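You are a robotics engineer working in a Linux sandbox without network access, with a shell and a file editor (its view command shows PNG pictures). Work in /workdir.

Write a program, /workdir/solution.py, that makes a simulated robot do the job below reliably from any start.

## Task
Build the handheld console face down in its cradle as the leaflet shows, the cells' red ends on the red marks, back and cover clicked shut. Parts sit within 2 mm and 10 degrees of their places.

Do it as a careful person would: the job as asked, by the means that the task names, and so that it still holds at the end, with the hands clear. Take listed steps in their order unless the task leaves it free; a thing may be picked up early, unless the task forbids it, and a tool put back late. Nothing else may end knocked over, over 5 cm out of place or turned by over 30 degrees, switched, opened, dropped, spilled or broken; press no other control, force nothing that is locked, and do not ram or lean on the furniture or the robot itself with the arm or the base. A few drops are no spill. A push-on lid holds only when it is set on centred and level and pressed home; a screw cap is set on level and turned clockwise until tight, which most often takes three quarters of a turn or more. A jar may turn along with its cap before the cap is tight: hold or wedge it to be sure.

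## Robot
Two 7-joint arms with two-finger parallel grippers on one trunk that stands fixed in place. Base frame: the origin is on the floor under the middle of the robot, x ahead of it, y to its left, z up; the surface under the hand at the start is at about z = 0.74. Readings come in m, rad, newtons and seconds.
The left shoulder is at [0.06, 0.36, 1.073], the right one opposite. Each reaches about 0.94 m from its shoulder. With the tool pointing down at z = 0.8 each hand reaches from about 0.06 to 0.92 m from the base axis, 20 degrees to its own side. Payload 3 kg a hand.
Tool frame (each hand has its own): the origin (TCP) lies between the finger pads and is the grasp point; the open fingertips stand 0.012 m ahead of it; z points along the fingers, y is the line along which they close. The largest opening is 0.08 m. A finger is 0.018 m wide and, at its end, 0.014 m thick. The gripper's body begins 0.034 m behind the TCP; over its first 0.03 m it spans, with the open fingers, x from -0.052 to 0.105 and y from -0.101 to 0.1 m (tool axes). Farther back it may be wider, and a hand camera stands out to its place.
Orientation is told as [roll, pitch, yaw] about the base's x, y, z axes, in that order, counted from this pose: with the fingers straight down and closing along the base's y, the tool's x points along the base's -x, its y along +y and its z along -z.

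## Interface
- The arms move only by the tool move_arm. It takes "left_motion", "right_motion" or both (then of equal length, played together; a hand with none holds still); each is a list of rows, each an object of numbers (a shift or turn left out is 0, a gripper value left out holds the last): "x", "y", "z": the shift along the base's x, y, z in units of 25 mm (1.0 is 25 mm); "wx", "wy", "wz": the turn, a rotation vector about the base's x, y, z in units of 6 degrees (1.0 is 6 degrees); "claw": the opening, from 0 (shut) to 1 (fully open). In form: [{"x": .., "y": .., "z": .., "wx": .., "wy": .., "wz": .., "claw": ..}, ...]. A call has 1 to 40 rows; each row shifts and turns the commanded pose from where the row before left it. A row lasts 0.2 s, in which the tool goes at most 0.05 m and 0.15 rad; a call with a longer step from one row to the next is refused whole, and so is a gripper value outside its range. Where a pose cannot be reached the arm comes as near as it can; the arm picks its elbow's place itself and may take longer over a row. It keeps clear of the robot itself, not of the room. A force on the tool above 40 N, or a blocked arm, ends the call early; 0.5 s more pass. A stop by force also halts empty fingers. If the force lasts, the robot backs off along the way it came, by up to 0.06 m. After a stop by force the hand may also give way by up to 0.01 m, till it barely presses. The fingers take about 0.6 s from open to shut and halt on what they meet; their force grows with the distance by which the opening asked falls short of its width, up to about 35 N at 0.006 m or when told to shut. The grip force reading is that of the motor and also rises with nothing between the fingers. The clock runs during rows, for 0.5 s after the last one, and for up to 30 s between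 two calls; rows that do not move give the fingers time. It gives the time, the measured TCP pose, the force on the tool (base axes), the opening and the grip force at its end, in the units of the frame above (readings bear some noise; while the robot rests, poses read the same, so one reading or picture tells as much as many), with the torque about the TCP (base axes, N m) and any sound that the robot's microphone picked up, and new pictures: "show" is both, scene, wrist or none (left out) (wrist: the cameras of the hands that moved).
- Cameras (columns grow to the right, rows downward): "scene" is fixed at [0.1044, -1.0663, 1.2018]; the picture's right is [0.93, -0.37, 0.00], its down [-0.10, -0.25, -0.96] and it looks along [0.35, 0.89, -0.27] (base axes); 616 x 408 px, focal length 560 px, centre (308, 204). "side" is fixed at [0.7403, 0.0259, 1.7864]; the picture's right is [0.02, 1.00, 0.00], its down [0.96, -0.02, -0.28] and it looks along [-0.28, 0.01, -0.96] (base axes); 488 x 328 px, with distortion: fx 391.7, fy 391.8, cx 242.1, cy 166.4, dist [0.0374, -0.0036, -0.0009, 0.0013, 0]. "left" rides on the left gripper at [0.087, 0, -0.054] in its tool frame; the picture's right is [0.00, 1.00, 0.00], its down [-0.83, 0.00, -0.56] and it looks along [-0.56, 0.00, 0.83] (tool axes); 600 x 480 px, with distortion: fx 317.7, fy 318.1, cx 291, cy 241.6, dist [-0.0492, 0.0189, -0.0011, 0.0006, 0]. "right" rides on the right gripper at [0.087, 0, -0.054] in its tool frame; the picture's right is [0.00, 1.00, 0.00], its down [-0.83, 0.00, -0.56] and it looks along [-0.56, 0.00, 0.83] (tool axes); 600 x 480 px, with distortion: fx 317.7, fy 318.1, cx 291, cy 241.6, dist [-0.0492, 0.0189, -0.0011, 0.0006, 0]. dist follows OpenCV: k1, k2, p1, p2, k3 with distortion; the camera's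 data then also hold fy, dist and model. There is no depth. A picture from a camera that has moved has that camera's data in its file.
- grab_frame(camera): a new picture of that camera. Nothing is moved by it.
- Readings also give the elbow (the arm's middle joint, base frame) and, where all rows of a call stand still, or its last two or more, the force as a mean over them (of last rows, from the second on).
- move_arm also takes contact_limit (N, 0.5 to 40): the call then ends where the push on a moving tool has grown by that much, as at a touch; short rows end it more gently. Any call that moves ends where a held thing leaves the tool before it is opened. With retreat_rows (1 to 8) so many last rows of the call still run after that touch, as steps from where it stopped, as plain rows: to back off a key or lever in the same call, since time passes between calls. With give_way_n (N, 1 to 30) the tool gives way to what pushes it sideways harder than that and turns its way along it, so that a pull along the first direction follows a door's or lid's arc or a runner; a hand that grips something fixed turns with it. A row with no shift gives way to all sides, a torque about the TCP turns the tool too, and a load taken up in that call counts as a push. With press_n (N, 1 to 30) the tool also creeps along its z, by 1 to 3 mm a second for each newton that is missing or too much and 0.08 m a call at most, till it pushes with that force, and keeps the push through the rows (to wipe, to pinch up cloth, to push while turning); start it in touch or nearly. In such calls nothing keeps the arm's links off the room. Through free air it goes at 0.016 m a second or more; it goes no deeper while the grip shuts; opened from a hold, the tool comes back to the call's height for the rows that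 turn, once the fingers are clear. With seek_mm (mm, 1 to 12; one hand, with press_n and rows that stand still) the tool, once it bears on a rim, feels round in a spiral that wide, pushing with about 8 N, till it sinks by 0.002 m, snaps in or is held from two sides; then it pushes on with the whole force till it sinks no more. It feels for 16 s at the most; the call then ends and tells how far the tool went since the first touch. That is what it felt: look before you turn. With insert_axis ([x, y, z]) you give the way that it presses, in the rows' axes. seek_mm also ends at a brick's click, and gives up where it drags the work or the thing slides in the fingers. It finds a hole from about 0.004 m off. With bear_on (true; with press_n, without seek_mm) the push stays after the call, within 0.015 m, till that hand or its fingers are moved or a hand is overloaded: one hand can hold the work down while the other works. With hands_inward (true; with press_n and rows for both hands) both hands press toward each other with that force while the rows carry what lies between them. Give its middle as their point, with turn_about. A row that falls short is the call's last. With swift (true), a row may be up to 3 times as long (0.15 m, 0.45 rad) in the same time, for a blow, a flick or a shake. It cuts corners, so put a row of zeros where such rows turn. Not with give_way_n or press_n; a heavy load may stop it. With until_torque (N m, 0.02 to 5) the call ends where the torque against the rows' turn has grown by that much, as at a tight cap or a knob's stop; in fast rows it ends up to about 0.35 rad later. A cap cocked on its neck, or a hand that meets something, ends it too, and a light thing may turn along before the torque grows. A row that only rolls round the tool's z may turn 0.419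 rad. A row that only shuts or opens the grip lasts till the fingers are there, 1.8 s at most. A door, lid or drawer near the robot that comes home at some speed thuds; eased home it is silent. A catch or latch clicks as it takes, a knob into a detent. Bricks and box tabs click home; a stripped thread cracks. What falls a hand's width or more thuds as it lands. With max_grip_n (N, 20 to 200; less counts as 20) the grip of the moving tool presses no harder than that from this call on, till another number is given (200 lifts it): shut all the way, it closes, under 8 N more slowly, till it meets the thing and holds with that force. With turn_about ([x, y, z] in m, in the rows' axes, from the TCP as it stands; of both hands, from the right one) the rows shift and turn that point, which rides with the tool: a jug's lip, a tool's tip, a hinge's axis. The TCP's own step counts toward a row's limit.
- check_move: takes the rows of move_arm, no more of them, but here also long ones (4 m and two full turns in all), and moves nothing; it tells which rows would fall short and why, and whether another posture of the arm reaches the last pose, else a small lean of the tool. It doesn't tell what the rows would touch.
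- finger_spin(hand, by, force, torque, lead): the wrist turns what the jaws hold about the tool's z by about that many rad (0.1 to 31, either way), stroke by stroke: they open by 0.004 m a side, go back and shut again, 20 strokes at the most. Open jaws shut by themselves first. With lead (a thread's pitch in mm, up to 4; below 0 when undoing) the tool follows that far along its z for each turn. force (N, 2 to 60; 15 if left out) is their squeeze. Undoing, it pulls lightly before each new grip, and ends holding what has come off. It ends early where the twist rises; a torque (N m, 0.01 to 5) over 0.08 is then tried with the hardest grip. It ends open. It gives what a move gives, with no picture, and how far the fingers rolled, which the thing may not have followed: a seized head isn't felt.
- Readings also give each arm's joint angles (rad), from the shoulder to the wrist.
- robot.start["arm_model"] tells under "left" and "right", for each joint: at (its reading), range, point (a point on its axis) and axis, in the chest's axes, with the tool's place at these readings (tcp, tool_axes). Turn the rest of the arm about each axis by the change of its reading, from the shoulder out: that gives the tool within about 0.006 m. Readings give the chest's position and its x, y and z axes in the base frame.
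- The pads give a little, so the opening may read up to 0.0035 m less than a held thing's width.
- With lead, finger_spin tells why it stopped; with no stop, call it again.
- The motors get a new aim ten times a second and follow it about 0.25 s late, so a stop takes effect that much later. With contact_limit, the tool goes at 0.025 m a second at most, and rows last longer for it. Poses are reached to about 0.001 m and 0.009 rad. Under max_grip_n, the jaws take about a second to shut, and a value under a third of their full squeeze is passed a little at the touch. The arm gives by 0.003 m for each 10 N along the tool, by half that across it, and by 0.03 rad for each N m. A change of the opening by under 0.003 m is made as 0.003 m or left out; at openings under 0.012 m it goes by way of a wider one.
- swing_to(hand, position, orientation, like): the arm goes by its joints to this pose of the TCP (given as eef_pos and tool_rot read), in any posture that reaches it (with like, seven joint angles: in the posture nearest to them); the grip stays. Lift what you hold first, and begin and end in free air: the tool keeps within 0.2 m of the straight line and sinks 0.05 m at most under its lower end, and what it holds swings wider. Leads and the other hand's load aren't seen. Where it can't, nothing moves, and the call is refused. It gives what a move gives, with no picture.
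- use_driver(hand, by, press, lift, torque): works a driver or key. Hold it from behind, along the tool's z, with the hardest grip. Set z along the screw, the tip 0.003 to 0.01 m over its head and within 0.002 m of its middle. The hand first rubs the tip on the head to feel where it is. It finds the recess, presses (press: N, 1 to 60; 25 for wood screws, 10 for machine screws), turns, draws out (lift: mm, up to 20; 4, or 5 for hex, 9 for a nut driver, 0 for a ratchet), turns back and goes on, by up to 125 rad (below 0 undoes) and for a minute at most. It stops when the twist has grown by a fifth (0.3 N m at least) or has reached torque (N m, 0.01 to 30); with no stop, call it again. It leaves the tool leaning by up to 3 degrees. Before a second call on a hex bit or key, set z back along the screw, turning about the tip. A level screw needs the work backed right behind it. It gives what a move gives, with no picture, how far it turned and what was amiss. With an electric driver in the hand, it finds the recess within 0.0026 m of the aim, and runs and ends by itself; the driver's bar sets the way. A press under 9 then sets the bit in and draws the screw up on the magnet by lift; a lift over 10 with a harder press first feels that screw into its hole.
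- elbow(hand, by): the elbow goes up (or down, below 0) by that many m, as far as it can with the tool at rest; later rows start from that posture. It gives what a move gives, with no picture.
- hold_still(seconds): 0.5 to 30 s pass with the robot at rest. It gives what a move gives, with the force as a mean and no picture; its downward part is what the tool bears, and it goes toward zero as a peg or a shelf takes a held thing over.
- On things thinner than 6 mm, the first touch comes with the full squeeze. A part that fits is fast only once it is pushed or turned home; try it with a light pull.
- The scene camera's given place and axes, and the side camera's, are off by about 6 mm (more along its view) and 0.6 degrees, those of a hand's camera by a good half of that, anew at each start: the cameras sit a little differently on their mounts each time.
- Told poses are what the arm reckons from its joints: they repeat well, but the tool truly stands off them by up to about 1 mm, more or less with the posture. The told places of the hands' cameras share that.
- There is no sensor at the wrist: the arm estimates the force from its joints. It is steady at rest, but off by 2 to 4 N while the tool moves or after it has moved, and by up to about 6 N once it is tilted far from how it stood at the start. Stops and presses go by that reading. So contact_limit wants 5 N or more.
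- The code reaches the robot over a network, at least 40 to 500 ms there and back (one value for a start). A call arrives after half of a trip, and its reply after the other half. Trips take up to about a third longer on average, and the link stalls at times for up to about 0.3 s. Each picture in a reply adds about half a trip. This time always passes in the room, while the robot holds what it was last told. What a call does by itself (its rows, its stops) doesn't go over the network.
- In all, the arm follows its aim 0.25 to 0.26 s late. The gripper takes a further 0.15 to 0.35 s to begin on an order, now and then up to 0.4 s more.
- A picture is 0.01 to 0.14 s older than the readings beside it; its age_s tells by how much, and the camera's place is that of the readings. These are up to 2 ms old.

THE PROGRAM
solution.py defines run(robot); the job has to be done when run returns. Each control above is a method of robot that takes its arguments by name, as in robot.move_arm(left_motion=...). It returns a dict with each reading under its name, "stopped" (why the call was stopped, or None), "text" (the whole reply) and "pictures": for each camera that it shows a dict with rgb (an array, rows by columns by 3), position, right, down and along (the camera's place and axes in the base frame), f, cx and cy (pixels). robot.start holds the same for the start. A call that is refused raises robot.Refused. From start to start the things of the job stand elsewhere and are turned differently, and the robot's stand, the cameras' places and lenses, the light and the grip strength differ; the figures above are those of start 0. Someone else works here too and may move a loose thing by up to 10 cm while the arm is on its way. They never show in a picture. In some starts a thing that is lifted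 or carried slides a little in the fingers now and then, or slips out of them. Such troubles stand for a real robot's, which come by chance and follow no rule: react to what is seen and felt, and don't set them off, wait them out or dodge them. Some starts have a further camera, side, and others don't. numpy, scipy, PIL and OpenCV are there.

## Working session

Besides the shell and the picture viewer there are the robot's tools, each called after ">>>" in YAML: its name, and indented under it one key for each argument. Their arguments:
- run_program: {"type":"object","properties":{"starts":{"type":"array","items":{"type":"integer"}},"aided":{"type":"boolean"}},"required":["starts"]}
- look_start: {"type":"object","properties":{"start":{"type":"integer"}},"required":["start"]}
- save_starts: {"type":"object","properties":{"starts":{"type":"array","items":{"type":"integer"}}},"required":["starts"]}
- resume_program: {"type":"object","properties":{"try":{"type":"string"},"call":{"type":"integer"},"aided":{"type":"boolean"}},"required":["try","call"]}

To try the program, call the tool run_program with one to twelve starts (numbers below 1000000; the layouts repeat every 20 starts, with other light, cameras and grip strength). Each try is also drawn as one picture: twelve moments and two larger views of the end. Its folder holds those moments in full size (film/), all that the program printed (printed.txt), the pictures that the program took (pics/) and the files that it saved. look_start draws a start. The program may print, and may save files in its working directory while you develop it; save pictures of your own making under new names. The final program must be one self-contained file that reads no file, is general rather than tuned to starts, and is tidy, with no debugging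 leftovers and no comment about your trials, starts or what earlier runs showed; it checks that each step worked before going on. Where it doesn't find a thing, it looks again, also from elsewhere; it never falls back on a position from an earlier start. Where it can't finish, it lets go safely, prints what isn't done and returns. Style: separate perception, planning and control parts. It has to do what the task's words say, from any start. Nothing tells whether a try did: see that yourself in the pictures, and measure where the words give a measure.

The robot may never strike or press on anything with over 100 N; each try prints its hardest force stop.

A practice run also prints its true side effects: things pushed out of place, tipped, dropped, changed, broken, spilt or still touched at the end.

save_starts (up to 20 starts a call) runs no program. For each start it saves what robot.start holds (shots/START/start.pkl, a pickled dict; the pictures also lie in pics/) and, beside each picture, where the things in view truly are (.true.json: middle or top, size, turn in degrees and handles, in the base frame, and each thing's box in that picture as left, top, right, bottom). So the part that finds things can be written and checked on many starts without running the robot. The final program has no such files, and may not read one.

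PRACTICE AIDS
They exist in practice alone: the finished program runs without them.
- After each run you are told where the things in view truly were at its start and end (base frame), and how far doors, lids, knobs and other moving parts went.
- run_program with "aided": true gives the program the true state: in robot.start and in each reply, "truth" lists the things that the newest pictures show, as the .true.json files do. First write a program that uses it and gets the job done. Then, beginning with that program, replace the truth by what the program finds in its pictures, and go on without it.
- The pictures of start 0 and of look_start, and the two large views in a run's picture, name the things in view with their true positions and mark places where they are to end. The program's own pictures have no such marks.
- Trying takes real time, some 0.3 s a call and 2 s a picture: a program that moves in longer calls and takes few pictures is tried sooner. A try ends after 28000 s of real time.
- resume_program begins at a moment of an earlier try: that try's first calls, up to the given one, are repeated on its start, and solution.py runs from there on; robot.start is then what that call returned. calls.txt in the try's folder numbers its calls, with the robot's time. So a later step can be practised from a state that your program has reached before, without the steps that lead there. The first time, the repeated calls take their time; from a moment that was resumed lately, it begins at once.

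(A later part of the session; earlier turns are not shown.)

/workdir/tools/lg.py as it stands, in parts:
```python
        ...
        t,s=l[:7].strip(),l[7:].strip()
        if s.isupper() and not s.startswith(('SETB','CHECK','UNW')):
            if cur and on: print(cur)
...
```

>>> run_program:
  starts: [41,42,43,44,45,47]
  aided: true

```text
start 41: the program ran to its end; ended at 1771 s after 455 calls; force stops 0; side effects: none; picture: runs/025_start41/film.png
truly, at the start (base frame, m): cross key middle [0.512, -0.396, 0.759], turned -168.0 degrees; round key middle [0.616, -0.04, 0.759], turned 13.0 degrees; round key middle [0.571, -0.392, 0.759], turned 82.0 degrees; start key strip middle [0.607, -0.149, 0.759], turned 141.0 degrees; shoulder key middle [0.599, -0.104, 0.759], turned 80.0 degrees; shoulder key middle [0.57, -0.304, 0.759], turned 51.0 degrees; rubber pad middle [0.672, -0.239, 0.764], turned -90.0 degrees; rubber pad middle [0.672, -0.339, 0.764], turned -90.0 degrees; screen module middle [0.757, -0.249, 0.764], turned -90.0 degrees; loudspeaker middle [0.831, -0.359, 0.744], turned 104.0 degrees; circuit board middle [0.642, 0.171, 0.767], turned -90.0 degrees; back shell middle [0.779, 0.232, 0.765], turned 13.0 degrees; penlight cell middle [0.546, 0.116, 0.766], turned -90.0 degrees; penlight cell middle [0.546, 0.026, 0.766], turned -90.0 degrees; cell cover middle [0.517, 0.274, 0.763], turned -117.0 degrees; front shell middle [0.687, -0.059, 0.77], turned -90.0 degrees
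truly, at the end (base frame, m): cross key middle [0.538, -0.069, 0.759], turned 115.0 degrees; round key middle [0.684, -0.012, 0.763], turned 115.0 degrees; start key strip middle [0.607, -0.149, 0.759], turned 141.0 degrees; shoulder key middle [0.599, -0.104, 0.759], turned 80.0 degrees; shoulder key middle [0.57, -0.304, 0.759], turned 51.0 degrees; rubber pad middle [0.672, -0.239, 0.764], turned -90.0 degrees; rubber pad middle [0.672, -0.339, 0.764], turned -90.0 degrees; screen module middle [0.757, -0.249, 0.764], turned -90.0 degrees; loudspeaker middle [0.831, -0.359, 0.744], turned 104.0 degrees; circuit board middle [0.642, 0.171, 0.767], turned -90.0 degrees; back shell middle [0.779, 0.232, 0.765], turned 13.0 degrees; penlight cell middle [0.546, 0.116, 0.766], turned -90.0 degrees; penlight cell middle [0.546, 0.026, 0.766], turned -90.0 degrees; cell cover middle [0.517, 0.274, 0.763], turned -117.0 degrees; patch lead middle [0.556, 0.501, 0.743]; patch lead middle [0.555, -0.556, 0.743]
Stopped: could not seat the cross key: no grasp was found. Not fitted: cross key, left shoulder key, right shoulder key, start key strip, loudspeaker, screen, teal pad, purple pad, circuit board, back shell, near cell, far cell, cover.
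2 parts, t 1770.7 setbacks 3

start 42: the program ran to its end; ended at 1749 s after 474 calls; force stops 0; side effects: none; picture: runs/025_start42/film.png
truly, at the start (base frame, m): cross key middle [0.676, -0.242, 0.745], turned -102.0 degrees; round key middle [0.54, -0.051, 0.745], turned -125.0 degrees; round key middle [0.582, 0.177, 0.759], turned 89.0 degrees; start key strip middle [0.56, -0.185, 0.759], turned -1.0 degrees; shoulder key middle [0.647, 0.107, 0.759], turned -154.0 degrees; shoulder key middle [0.639, -0.188, 0.759], turned -50.0 degrees; rubber pad middle [0.722, -0.039, 0.764], turned -90.0 degrees; rubber pad middle [0.722, -0.139, 0.764], turned -90.0 degrees; screen module middle [0.807, -0.049, 0.764], turned -90.0 degrees; loudspeaker middle [0.859, -0.094, 0.758], turned -139.0 degrees; circuit board middle [0.692, 0.371, 0.767], turned -90.0 degrees; back shell middle [0.825, 0.454, 0.765], turned 81.0 degrees; penlight cell middle [0.596, 0.316, 0.766], turned -90.0 degrees; penlight cell middle [0.596, 0.226, 0.766], turned -90.0 degrees; cell cover middle [0.561, 0.424, 0.763], turned 63.0 degrees; patch lead middle [0.605, -0.356, 0.743]
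truly, at the end (base frame, m): cross key middle [0.637, 0.022, 0.759], turned 102.0 degrees; start key strip middle [0.56, -0.185, 0.759], turned -1.0 degrees; shoulder key middle [0.647, 0.107, 0.759], turned -154.0 degrees; shoulder key middle [0.657, -0.105, 0.759], turned -57.0 degrees; rubber pad middle [0.722, -0.039, 0.764], turned -90.0 degrees; rubber pad middle [0.722, -0.139, 0.764], turned -90.0 degrees; screen module middle [0.807, -0.049, 0.764], turned -90.0 degrees; loudspeaker middle [0.859, -0.094, 0.758], turned -139.0 degrees; circuit board middle [0.692, 0.371, 0.767], turned -90.0 degrees; back shell middle [0.825, 0.454, 0.765], turned 81.0 degrees; penlight cell middle [0.596, 0.316, 0.766], turned -90.0 degrees; penlight cell middle [0.596, 0.226, 0.766], turned -90.0 degrees; cell cover middle [0.561, 0.424, 0.763], turned 63.0 degrees; patch lead middle [0.606, -0.425, 0.743]; patch lead middle [0.605, 0.633, 0.743]; patch lead middle [0.605, -0.356, 0.743]
Stopped: could not seat the cross key: dropped. Not fitted: cross key, left shoulder key, right shoulder key, start key strip, loudspeaker, screen, teal pad, purple pad, circuit board, back shell, near cell, far cell, cover.
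2 parts, t 1749.4 setbacks 1

start 43: the program ran to its end; ended at 1925 s after 480 calls; force stops 0; side effects: none; picture: runs/025_start43/film.png
truly, at the start (base frame, m): cross key middle [0.511, 0.033, 0.759], turned -160.0 degrees; round key middle [0.542, -0.067, 0.759], turned 14.0 degrees; round key middle [0.391, 0.25, 0.746], turned 143.0 degrees; start key strip middle [0.392, -0.285, 0.744], turned 85.0 degrees; shoulder key middle [0.391, -0.166, 0.753], turned -171.0 degrees; shoulder key middle [0.455, -0.333, 0.745], turned 0.0 degrees; rubber pad middle [0.572, -0.139, 0.764], turned -90.0 degrees; rubber pad middle [0.572, -0.239, 0.764], turned -90.0 degrees; screen module middle [0.657, -0.149, 0.764], turned -90.0 degrees; loudspeaker middle [0.703, -0.259, 0.758], turned 7.0 degrees; circuit board middle [0.542, 0.271, 0.767], turned -90.0 degrees; back shell middle [0.663, 0.369, 0.765], turned 95.0 degrees; penlight cell middle [0.446, 0.216, 0.766], turned -90.0 degrees; penlight cell middle [0.446, 0.126, 0.766], turned -90.0 degrees; cell cover middle [0.406, 0.385, 0.757], turned 56.0 degrees; front shell middle [0.587, 0.041, 0.77], turned -90.0 degrees
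truly, at the end (base frame, m): cross key middle [0.467, 0.012, 0.759], turned -83.0 degrees; start key strip middle [0.392, -0.285, 0.744], turned 85.0 degrees; shoulder key middle [0.391, -0.165, 0.752], turned -171.0 degrees; shoulder key middle [0.455, -0.333, 0.745], turned 0.0 degrees; rubber pad middle [0.572, -0.139, 0.764], turned -90.0 degrees; rubber pad middle [0.572, -0.239, 0.764], turned -90.0 degrees; screen module middle [0.657, -0.149, 0.764], turned -90.0 degrees; loudspeaker middle [0.703, -0.259, 0.758], turned 7.0 degrees; circuit board middle [0.542, 0.271, 0.767], turned -90.0 degrees; back shell middle [0.663, 0.369, 0.765], turned 95.0 degrees; penlight cell middle [0.446, 0.216, 0.766], turned -90.0 degrees; penlight cell middle [0.446, 0.126, 0.766], turned -90.0 degrees; cell cover middle [0.406, 0.385, 0.757], turned 55.0 degrees; patch lead middle [0.455, 0.533, 0.743]; patch lead middle [0.456, -0.525, 0.743]; patch lead middle [0.455, -0.456, 0.743]
Stopped: could not seat the cross key: dropped. Not fitted: cross key, left shoulder key, right shoulder key, start key strip, loudspeaker, screen, teal pad, purple pad, circuit board, back shell, near cell, far cell, cover.
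2 parts, t 1925.2 setbacks 1

start 44: the program ran to its end; ended at 2233 s after 739 calls; force stops 0; side effects: none; picture: runs/025_start44/film.png
truly, at the start (base frame, m): cross key middle [0.462, -0.036, 0.759], turned 87.0 degrees; round key middle [0.544, -0.139, 0.759], turned 67.0 degrees; round key middle [0.499, -0.144, 0.759], turned 165.0 degrees; start key strip middle [0.604, -0.141, 0.759], turned 162.0 degrees; shoulder key middle [0.57, -0.397, 0.745], turned 148.0 degrees; shoulder key middle [0.524, -0.244, 0.759], turned 94.0 degrees; rubber pad middle [0.622, -0.189, 0.764], turned -90.0 degrees; rubber pad middle [0.622, -0.289, 0.764], turned -90.0 degrees; screen module middle [0.707, -0.199, 0.764], turned -90.0 degrees; loudspeaker middle [0.697, -0.355, 0.758], turned 104.0 degrees; circuit board middle [0.592, 0.221, 0.767], turned -90.0 degrees; back shell middle [0.697, 0.221, 0.765], turned -90.0 degrees; penlight cell middle [0.496, 0.166, 0.766], turned -90.0 degrees; penlight cell middle [0.496, 0.076, 0.766], turned -90.0 degrees; cell cover middle [0.588, 0.356, 0.761], turned 166.0 degrees; front shell middle [0.637, -0.009, 0.77], turned -90.0 degrees
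truly, at the end (base frame, m): cross key middle [0.641, -0.061, 0.763], turned 91.0 degrees; round key middle [0.647, 0.055, 0.763], turned 81.0 degrees; round key middle [0.634, 0.039, 0.763], turned 169.0 degrees; start key strip middle [0.61, -0.008, 0.763], turned 90.0 degrees; shoulder key middle [0.676, -0.061, 0.768], turned -89.0 degrees; shoulder key middle [0.674, 0.047, 0.768], turned -90.0 degrees; rubber pad middle [0.641, -0.061, 0.77], turned -88.0 degrees; rubber pad middle [0.641, 0.047, 0.77], turned -89.0 degrees; screen module middle [0.645, -0.007, 0.766], turned -90.0 degrees; loudspeaker middle [0.612, 0.048, 0.767], turned 137.0 degrees; circuit board middle [0.637, -0.007, 0.778], turned -90.0 degrees; back shell middle [0.637, -0.007, 0.786], turned -90.0 degrees; penlight cell middle [0.656, -0.006, 0.797], turned 40.0 degrees; penlight cell middle [0.497, 0.087, 0.765], turned -91.0 degrees; cell cover middle [0.589, 0.359, 0.761], turned 167.0 degrees; patch lead middle [0.505, -0.506, 0.743]
Stopped: could not seat the near cell: the part is not where it was. Not fitted: near cell, far cell, cover.
12 parts, t 2232.4 setbacks 27

start 45: the program ran to its end; ended at 3427 s after 1278 calls; force stops 0; side effects: none; picture: runs/025_start45/film.png
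truly, at the start (base frame, m): cross key middle [0.404, -0.097, 0.759], turned -27.0 degrees; round key middle [0.424, -0.168, 0.759], turned -1.0 degrees; round key middle [0.501, -0.003, 0.759], turned 59.0 degrees; start key strip middle [0.467, -0.389, 0.745], turned 116.0 degrees; shoulder key middle [0.508, 0.115, 0.759], turned -2.0 degrees; shoulder key middle [0.467, -0.097, 0.759], turned 93.0 degrees; rubber pad middle [0.572, -0.189, 0.764], turned -90.0 degrees; rubber pad middle [0.572, -0.289, 0.764], turned -90.0 degrees; screen module middle [0.657, -0.199, 0.764], turned -90.0 degrees; loudspeaker middle [0.69, -0.111, 0.758], turned -167.0 degrees; circuit board middle [0.542, 0.221, 0.767], turned -90.0 degrees; back shell middle [0.647, 0.221, 0.765], turned -90.0 degrees; penlight cell middle [0.446, 0.166, 0.766], turned -90.0 degrees; penlight cell middle [0.446, 0.076, 0.766], turned -90.0 degrees; cell cover middle [0.42, 0.348, 0.761], turned -29.0 degrees; front shell middle [0.587, -0.009, 0.77], turned -90.0 degrees
truly, at the end (base frame, m): cross key middle [0.591, -0.063, 0.763], turned 1.0 degrees; start key strip middle [0.56, -0.01, 0.763], turned 90.0 degrees; shoulder key middle [0.625, 0.045, 0.768], turned -90.0 degrees; shoulder key middle [0.626, -0.063, 0.768], turned -90.0 degrees; rubber pad middle [0.591, -0.063, 0.77], turned -89.0 degrees; rubber pad middle [0.591, 0.045, 0.77], turned -88.0 degrees; screen module middle [0.595, -0.009, 0.766], turned -90.0 degrees; loudspeaker middle [0.562, 0.046, 0.767], turned -147.0 degrees; circuit board middle [0.587, -0.01, 0.778], turned -90.0 degrees; back shell middle [0.587, -0.009, 0.786], turned -90.0 degrees; penlight cell middle [0.596, -0.009, 0.793], turned -90.0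 degrees; penlight cell middle [0.578, -0.009, 0.793], turned 91.0 degrees; cell cover middle [0.69, -0.002, 0.763], turned -104.0 degrees; patch lead middle [0.455, -0.506, 0.743]; patch lead middle [0.455, 0.483, 0.743]; patch lead middle [0.456, 0.551, 0.743]
Stopped: could not seat the cover: the part did not go in. Not fitted: cover.
14 parts, t 3427.2 setbacks 33

start 47: the program ran to its end; ended at 2861 s after 1171 calls; force stops 0; side effects: none; picture: runs/025_start47/film.png
truly, at the start (base frame, m): cross key middle [0.589, 0.017, 0.759], turned 103.0 degrees; round key middle [0.514, -0.072, 0.759], turned -157.0 degrees; round key middle [0.597, 0.089, 0.759], turned -21.0 degrees; start key strip middle [0.549, -0.383, 0.744], turned -168.0 degrees; shoulder key middle [0.602, -0.124, 0.759], turned 9.0 degrees; shoulder key middle [0.513, -0.332, 0.759], turned 41.0 degrees; rubber pad middle [0.672, -0.189, 0.764], turned -90.0 degrees; rubber pad middle [0.672, -0.289, 0.764], turned -90.0 degrees; screen module middle [0.757, -0.199, 0.764], turned -90.0 degrees; loudspeaker middle [0.765, 0.012, 0.758], turned -77.0 degrees; circuit board middle [0.642, 0.221, 0.767], turned -90.0 degrees; back shell middle [0.775, 0.308, 0.765], turned -7.0 degrees; penlight cell middle [0.546, 0.166, 0.766], turned -90.0 degrees; penlight cell middle [0.546, 0.076, 0.766], turned -90.0 degrees; cell cover middle [0.515, 0.251, 0.763], turned -148.0 degrees; patch lead middle [0.555, -0.506, 0.743]
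truly, at the end (base frame, m): cross key middle [0.691, -0.062, 0.763], turned 90.0 degrees; round key middle [0.698, 0.054, 0.763], turned -158.0 degrees; round key middle [0.685, 0.038, 0.763], turned -33.0 degrees; shoulder key middle [0.726, -0.062, 0.768], turned -90.0 degrees; shoulder key middle [0.726, 0.046, 0.768], turned -90.0 degrees; rubber pad middle [0.691, -0.062, 0.77], turned -89.0 degrees; rubber pad middle [0.691, 0.046, 0.77], turned -90.0 degrees; screen module middle [0.694, -0.008, 0.766], turned -90.0 degrees; loudspeaker middle [0.662, 0.047, 0.767], turned -76.0 degrees; circuit board middle [0.687, -0.008, 0.778], turned -90.0 degrees; back shell middle [0.687, -0.008, 0.786], turned -90.0 degrees; penlight cell middle [0.678, -0.008, 0.793], turned 90.0 degrees; penlight cell middle [0.696, -0.008, 0.793], turned -91.0 degrees; cell cover middle [0.558, -0.053, 0.763], turned 1.0 degrees; patch lead middle [0.555, -0.506, 0.743]; patch lead middle [0.555, 0.483, 0.743]
Stopped: could not seat the cover: the part has slid in the fingers. Not fitted: cover.
14 parts, t 2861.2 setbacks 27
```

```bash
cd /workdir; for s in 41 42 43; do Q=1 python3 tools/lg.py 025_start$s | cut -c1-800; done; grep -A14 "CROSS KEY" runs/025_start42/log.txt | tail -3 | cut -c1-220;  grep -A40 "DROP" runs/025_start42/log.txt | tail -14 | cut -c1-220
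```

```text
== 025_start41
148.2 BLUE KEY: SEATR 0>0 d3.7 ok
200.9 RED KEY: SEATR 0>0 d9.0 ok
255.4 CROSS KEY: SEATR 0>0 d9.0
293.8 DROP [ 26: [SETBACK dropped] seen(12,27,-2 t11 s0.48 w1.6) [SETBACK no grasp was found] seen(12,26,-3 t8 s0.45 w1.3) [SETBACK no grasp was found] seen(12,23,14 t166 s0.42 w2.4) rescR 16>16 d0.0 tight LIFT[0.01, -0.15, -2.79, -0.55, -0.28, -0.04, 0.44] seen(-150,-10,4 t180 s0.47 w4.1) rescR 0>0 d0.0 tight seen(-150,-11,4 t180 s0.48 w4.3) rescR 0>0 d0.0 tight seen(-149,-11,4 t177 s0.48 w3.8) rescR 3>3 d0.0 tight seen(-150,-10,4 t177 s0.49 w4.0) rescR 3>3 d0.0 tight seen(-150,-10,3 t180 s0.44 w3.4) rescR 0>0 d0.0 tight LIFT[-0.0, -0.24, -2.12, 0.1, -0.23, -0.09, 0.47] seen(-149,-1,4 t180 s0.50 w4.6) rescR 0>0 d0.0 tight seen(-149,-1,4 t180 s0.44 w3.6) rescL 0>0 d0.0 tight seen(-149,-11,4 t180 s0.49 w4.6) rescR 0>0 d0.0 tight seen(-149,-11,4 t177 s0.52 w4.4) rescL 3>3 d0.0 tight seen(-15
== 025_start42
142.7 BLUE KEY: SEATL 0>0 d8.1 ok
191.9 RED KEY: restL 0>0 d0.0 SEATL 0>0 d9.0 ok
277.4 CROSS KEY: restR 0>0 d0.0 SEATL 0>0 d9.0
373.2 DROP [  8: [SETBACK dropped] seen(11,-114,4 t180 s0.46 w4.0) rescL 0>0 d0.0 tight seen(-101,-119,3 t180 s0.42 w3.0) rescR 0>0 d0.0 tight REF[-0.87, -0.45, -0.0, -0.0, 0.0, -0.41, 0.34] seen(-101,-120,4 t180 s0.41 w2.9) rescR 0>0 d0.0 tight seen(-101,-120,3 t180 s0.37 w2.3) rescR 0>0 d0.0 tight seen(-100,-120,3 t180 s0.40 w2.9) rescR 0>0 d0.0 tight seen(-101,-120,4 t178 s0.39 w2.4) rescR 2>2 d0.0 tight seen(-102,-120,4 t180 s0.34 w1.9) rescR 0>0 d0.0 tight seen(-101,-119,3 t180 s0.43 w3.2) rescR 0>0 d0.0 tight seen(-101,-119,3 t180 s0.43 w3.1) rescR 0>0 d0.0 tight seen(-101,-120,4 t180 s0.41 w2.9) rescR 0>0 d0.0 tight seen(-101,-120,3 t180 s0.34 w1.7) rescR 0>0 d0.0 tight seen(-100,-120,3 t180 s0.40 w2.8) rescR 0>0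 d0.0 tight seen(-101,-119,3 t180 s0.42 w3.1) rescR 0>0 d0.0 tight >> s
== 025_start43
138.9 BLUE KEY: seen(-192,208,-16 t76 s0.42 w1.4) restR 28>47 d0.0 SEATR 0>0 d8.1 ok
240.0 RED KEY: SEATR 0>0 d9.0 ok
311.6 CROSS KEY: SEATR 0>0 d9.0
355.1 DROP [-45: [SETBACK dropped] seen(-80,-34,4 t180 s0.45 w3.7) rescR 0>0 d0.0 tight seen(-120,-30,4 t180 s0.47 w4.2) rescR 0>0 d0.0 tight seen(-120,-31,4 t180 s0.49 w4.4) rescR 0>0 d0.0 tight seen(-120,-30,4 t180 s0.47 w4.3) rescR 0>0 d0.0 tight LIFT[0.0, 0.07, -3.65, -0.01, -0.19, -0.16, 0.16] seen(-124,-32,4 t180 s0.49 w4.4) rescR 0>0 d0.0 tight seen(-120,-30,4 t180 s0.47 w4.0) rescR 0>0 d0.0 tight seen(-120,-30,4 t180 s0.50 w4.5) rescR 0>0 d0.0 tight LIFT[0.0, 0.16, -2.22, 0.28, -0.33, -0.59, 0.37] seen(-120,-30,3 t180 s0.49 w4.0) rescR 0>0 d0.0 tight seen(-120,-31,4 t180 s0.49 w4.5) rescR 0>0 d0.0 tight seen(-121,-30,4 t180 s0.47 w4.1) rescR 0>0 d0.0 tight seen(-121,-30,3 t180 s0.48 w3.9) rescL 0>0 d0.0 tight seen(-120,-30,4 t180 s0.46 w4.1) rescL 0>0 d0.0 tight seen(-119,-30,4 t18
 357.5    shell [-0.15  0.5   0.08  0.01 -0.04  0.46] 0.55
 362.6    refined [-0.55 -0.21  0.    0.   -0.   -0.63] 0.62
 365.5    settle 0 [-0.08 -0.51 -0.31] [-0.1  -0.13 -0.12]
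 624.1    gripped 22.0 of 22.6 16.9
 625.7    lifted [-0.01  0.12  0.05  0.01 -0.24 -0.5 ] 0.42 22.0
 628.8    down [ 0.04  0.18 -0.25  0.09  0.1   0.13] [-0.7  1.5  1.6] entry 0.5 drop 0.0
 641.3   seen right [-100.1 -119.9    3.4] tilt 180 doubt 0.12 sup 0.40 worth 2.89 n3 TRUE [-0.2  0.4  0.6] tilt 180
 641.3   plan rescue right w 22.6 open 31.6 lean 0>0 yaw -158>-158 drop 0.0 tcp [-0.  0. -7.]  tight
 679.8    refined [ 0.41 -0.02  0.   -0.    0.   -0.09] 0.41
 686.1    settle 3 [-0.49 -0.48 -0.2 ] [-0.3  -0.31  0.16]
 687.9    gripped 22.0 of 22.6 21.6
 689.4    lifted [ 0.03  0.18 -0.83  0.12 -0.93 -0.24] 0.44 22.0
 692.5    down [ 0.5  -0.04  0.34  0.11  0.05 -0.21] [ 1.2 -0.7  3.5] entry 0.5 drop 0.0
 704.9   seen right [-101.3 -120.4    3.6] tilt 178 doubt 0.16 sup 0.39 worth 2.43 n3 TRUE [-0.1  0.7  0.4] tilt 180
 704.9   plan rescue right w 22.6 open 31.6 lean 2>2 yaw -159>-159 drop 0.0 tcp [ 0. -0. -7.]  tight
 743.3    refined [ 0.38  0.46  0.01 -0.    0.   -0.42] 0.37
 746.3    settle 0 [ 0.17 -0.15 -0.32] [-0.    0.07 -0.28]
```

```bash
cd /workdir; sed -i "s/if s.isupper() and not s.startswith(('SETB','CHECK','UNW')):/if s.isupper() and not s.startswith(('SETB','CHECK','UNW','DROP')):/" tools/lg.py; for s in 44 45 47; do Q=1 python3 tools/lg.py 025_start$s | grep -E "==|DROP" | sed -E 's/\[SETBACK dropped\]//; s/>> stopped in row [0-9]+ \((left|right) hand\): />/g; s/SETBACK the //g' | cut -c1-1250; done
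```

```text
== 025_start44
1019.7 BACK SHEL: SEATL 0>0 d0.0 [DROP [ 1. 14.]]  SEATL 4>0 d0.0 CHECK(-0.1,0.1,1.1|-0,-0,-0|0.53) >contact >> heard: snap ok
1181.1 NEAR CELL: SEATL 0>0 d5.6 [DROP [ -4. -25.]]  [lost from sight at [ -8.52 -16.51  15.57]] SEATL 0>0 d5.6 [SHORT left [629.81 -12.58 822.9 ] [ 1.84 -2.8   6.73 -0.82  0.01 -0.57] 78 [0.717, 0.73, -0.159, 1.674, 0.171, 0.745, 0.461]] [SHORT left [496.21  80.22 784.7 ] [ 0.16  4.39 -7.22 -0.89 -0.17  0.76] -102 [0.157, 0.496, 0.356, 2.306, -0.422, 0.384, -2.26]] [part did not get where it should] SEATL 0>0 d5.6 [SHORT left [629.81 -11.58 822.9 ] [ 1.81 -2.14  6.61 -0.95 -0.16 -0.09] 78 [0.812, 0.742, -0.269, 1.674, 0.279, 0.756, 0.401]] [SHORT left [496.11  80.52 784.3 ] [-0.53  0.52 -7.07 -1.08 -0.02  0.29] -102 [0.248, 0.482, 0.276, 2.314, -0.304, 0.363, -2.36]] [part did not get where it should] SEATL 0>0 d5.6 [SHORT left [626.81 -12.08 821.3 ] [-1.52 -4.05  4.98 -0.86 -0.38 -0.49] 78 [0.878, 0.752, -0.339, 1.684, 0.356, 0.754, 0.353]] [SHORT left [497.21  83.92 785.6 ] [-0.34  4.13 -5.37 -0.9  -0.28  0.53] -102 [0.339, 0.464, 0.19, 2.32, -0.225, 0.361, -2.407]] [part did not get where it should] SEATL 0>0 d5.6 [SHORT left [630.91  -7.98 822.4 ] [ 1.61  0.07  6.27 -0.61 -0.18 -0.3 ] 78 [0.935, 0.773, -0.419, 1.672, 0.433, 0.78, 0.304]] [SHORT left [497.71  87.02 785.6 ] [ 0.75  3.15 -6.52 -1.   -0.37  0.65] -102 [0.431, 0.4
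== 025_start45
964.0 TEAL PAD: SEATR 0>0 d6.0 [DROP [17. 64.]]  seen(15,65,13 t21 s0.54 w3.9) restL 21>0 d0.6 SEATL 0>0 d6.0 SHELL[-0.07, -0.11, 0.31, -0.04, -0.06, 1.15, 0.46] SHELL[-0.25, -0.23, -0.1, -0.03, -0.05, 1.12, 0.48] ok
1120.5 PURPLE PA: SEATL 0>0 d6.8 SHELL[-0.02, 0.28, -0.04, -0.06, -0.09, 1.24, 0.5] [DROP [-48. -36.]]  seen(-47,-35,6 t48 s0.51 w3.4) restL 48>0 d0.6 SEATL 0>0 d6.8 SHELL[-0.01, 0.11, 0.05, -0.09, -0.09, 1.22, 0.5] >the held thing left the tool [part did not get where it should] SEATL 0>0 d6.8 SHELL[-0.03, 0.22, -0.03, -0.09, -0.09, 1.24, 0.5] >the held thing left the tool SHELL[0.04, 0.31, -0.14, -0.0, -0.01, 1.23, 0.44] ok
1313.4 CIRCUIT B: SEATL 0>0 d0.0 SHELL[-0.14, 0.32, 0.15, -0.04, 0.06, 1.22, 0.44] [DROP [ -9. -25.]]  seen(-7,-25,18 t9 s0.60 w4.0) SEATL 9>0 d0.0 SHELL[0.11, -0.07, -0.01, -0.04, -0.02, 1.16, 0.51] [part did not go in] SEATL 0>0 d0.0 ok
1474.5 BACK SHEL: SEATL 0>0 d0.0 [DROP [-24. -14.]]  seen(-26,-13,13 t17 s0.55 w4.8) SEATL 17>0 d0.0 CHECK(-0.6,-0.2,1.2|0,0,-0|0.49) >contact >> heard: snap SHELL[0.14, -1.77, -0.03, -0.01, 0.0, 0.61, 0.45] ok
1624.3 NEAR CELL: SEATL 0>0 d5.6 [DROP [-22. -58.]]  [lost from sight at [-28.61 -58.39  15.57]] SEATL 0>0 d5.6 CHECK(-0.3,0.4,6.9|0,4,0|0.40) >contact >> heard: snap ok
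1805.2 FAR CELL: seen(-40,472,-22 t22 s0.21 w-1.9) [nothing at [-46.01 510.55 -10.43]] seen(77,-188,-10 t0 s0.23 w0.8) [nothing at [ 89.86 229.5    3.57]] SEATR 0>0 d5.6 [DROP [-38.  -3.]]  rescR 6>6 d0.0 tight SEATR 0>0 d5.6 CHECK(-0.3,0.2,6.8|0,2,0|0.41) >contact >> heard: snap ok
2086.1 COVER: seen(-166,356,-8 t18 s0.52 w3.0) restL 18>0 d0.0 SEATL 0>0 d0.0 [DROP [20. 16.]]  SEATL 0>0 d0.0 HOVER[0.65, -0.26, 1.37, 0.05, -1.61, 0.26, 0.33] [part has slid in the fingers] SEATL 0>0 d0.0 REF[1.52, 0.98, -0.0, -0.0, -0.0, 0.0, 0.43] HOVER[2.57, 0.08, 4.54, -0.55, -0.34, -0.73, 0.38] >contact [part has slid in the fingers] SEATL 0>0 d0.0 HOVER[0.67, 0.24, 0.88, 0.7, 0.57, 1.04, 0.33] [part has slid in the fingers] SEATL 0>0 d0.0 HOVER[0.44, -0.24, 1.08, 0.15, 0.43, 0.11, 0.3] [part has slid in the fingers] SEATL 0>0 d0.0 HOVER[0.53, 0.24, 1.28, 0.47, -0.99, 0.66, 0.28] [part has slid in the fingers] SEATL 0>0 d0.0 REF[1.74, 0.73, -0.0, -0.0, -0.0, 0.06, 0.41] HOVER[0.27, -0.25, 1.24, 0.38, -0.19, 0.5, 0.39] [part has slid in the fingers] SEATL 0>0 d0.0 HOVER[0.82, 0.02, 0.9, 0.06, 0.17, -0.26, 0.32] [part has slid in the fingers] SEATL 0>0 d0.0 HOVER[0.32, -0.38, 1.26, 0.26, -0.15, 0.18, 0.4] [part has slid in the fingers] SEATL 0>0 d0.0 REF[1.74, 0.92, -0.01, 0.0, -0.0, 0.15, 0.38] >contact [part did not go in] SEATL 0>0 d0.0 REF[1.4, -1.94, -0.01, 0.0, -0.0, 0.09, 0.4] HOVER[0.48, 0.06, 0.98, -0.1, 0.78, -0.06, 0.33] [part has slid in the fingers] SEATL 0>0 d0.0 HOVER[2.08, -0.1, 3.03, 0.16, -0.84, -0.14, 0.27]
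== 025_start47
948.0 BACK SHEL: SEATL 0>0 d0.0 [DROP [-30.  12.]]  seen(-45,10,7 t20 s0.50 w4.0) SEATL 20>0 d0.0 CHECK(0.4,0.1,1.3|0,-0,-0|0.51) >contact >> heard: snap ok
1106.4 NEAR CELL: SEATL 0>0 d5.6 [DROP [-25. -61.]]  SEATL 0>0 d5.6 HOVER[-0.11, -0.14, -0.58, 0.27, -0.28, 0.87, 0.59] CHECK(-0.3,0.2,6.7|0,0,0|0.50) >contact >> heard: snap ok
1241.2 FAR CELL: SEATL 0>0 d5.6 [DROP [ 7. 80.]]  rescR 6>6 d0.0 tight SEATR 0>0 d5.6 CHECK(0.2,0.4,6.8|1,-1,-0|0.55) >contact >> heard: snap ok
1427.9 COVER: SEATR 0>0 d0.0 [DROP [20. 26.]]  SEATL 5>5 d0.0 REF[1.24, -1.84, 0.0, 0.0, -0.0, -0.06, 0.43] HOVER[0.24, 0.0, 1.46, -0.32, -1.64, -0.78, 0.32] [part has slid in the fingers] seen(102,34,12 t180 s0.69 w3.4) restL 24>30 d0.0 SEATL 0>0 d0.0 REF[0.39, -0.58, 0.0, 0.0, -0.0, -0.01, 0.33] LIFT[-0.06, -0.02, -2.42, -0.11, 0.55, -0.04, 0.47] settle13(0.3,-0.2,1.3) >contact >contact [part did not go in] SEATL 0>0 d0.0 REF[-2.16, -0.6, 0.01, -0.0, 0.0, 0.04, 0.38] >contact [part did not go in] SEATL 0>0 d0.0 REF[-1.95, 0.42, 0.01, 0.0, 0.01, 0.06, 0.38] LIFT[0.03, -0.04, -2.53, -0.01, -0.29, -0.02, 0.37] HOVER[0.42, -0.34, -0.57, 0.42, -0.13, 0.28, 0.5] [part has slid in the fingers] SEATL 0>0 d0.0 REF[-2.03, -0.92, -0.0, -0.0, 0.0, 0.12, 0.37] >contact [part did not go in] SEATL 0>0 d0.0 REF[-2.2, 0.87, 0.01, 0.0, 0.01, 0.01, 0.36] >contact [part did not go in] SEATL 0>0 d0.0 REF[0.44, 0.59, -0.01, -0.0, -0.01, -0.02, 0.31] LIFT[-0.08, -0.06, -2.87, 0.02, 0.18, -0.06, 0.45] settle13(0.2,-0.1,1.5) HOVER[0.79, 0.01, 0.15, -0.03, 0.61, 0.0, 0.45] >contact >contact [part did not go in] SEATL 0>0 d0.0 REF[-2.54, -0.63, 0.02, -0.0, 0.01, 0.01, 0.34] HOVER[-1.78, -0.08, -2.75, -0.2, -0.57, -0.03, 0.17] [part has slid in the fingers
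```

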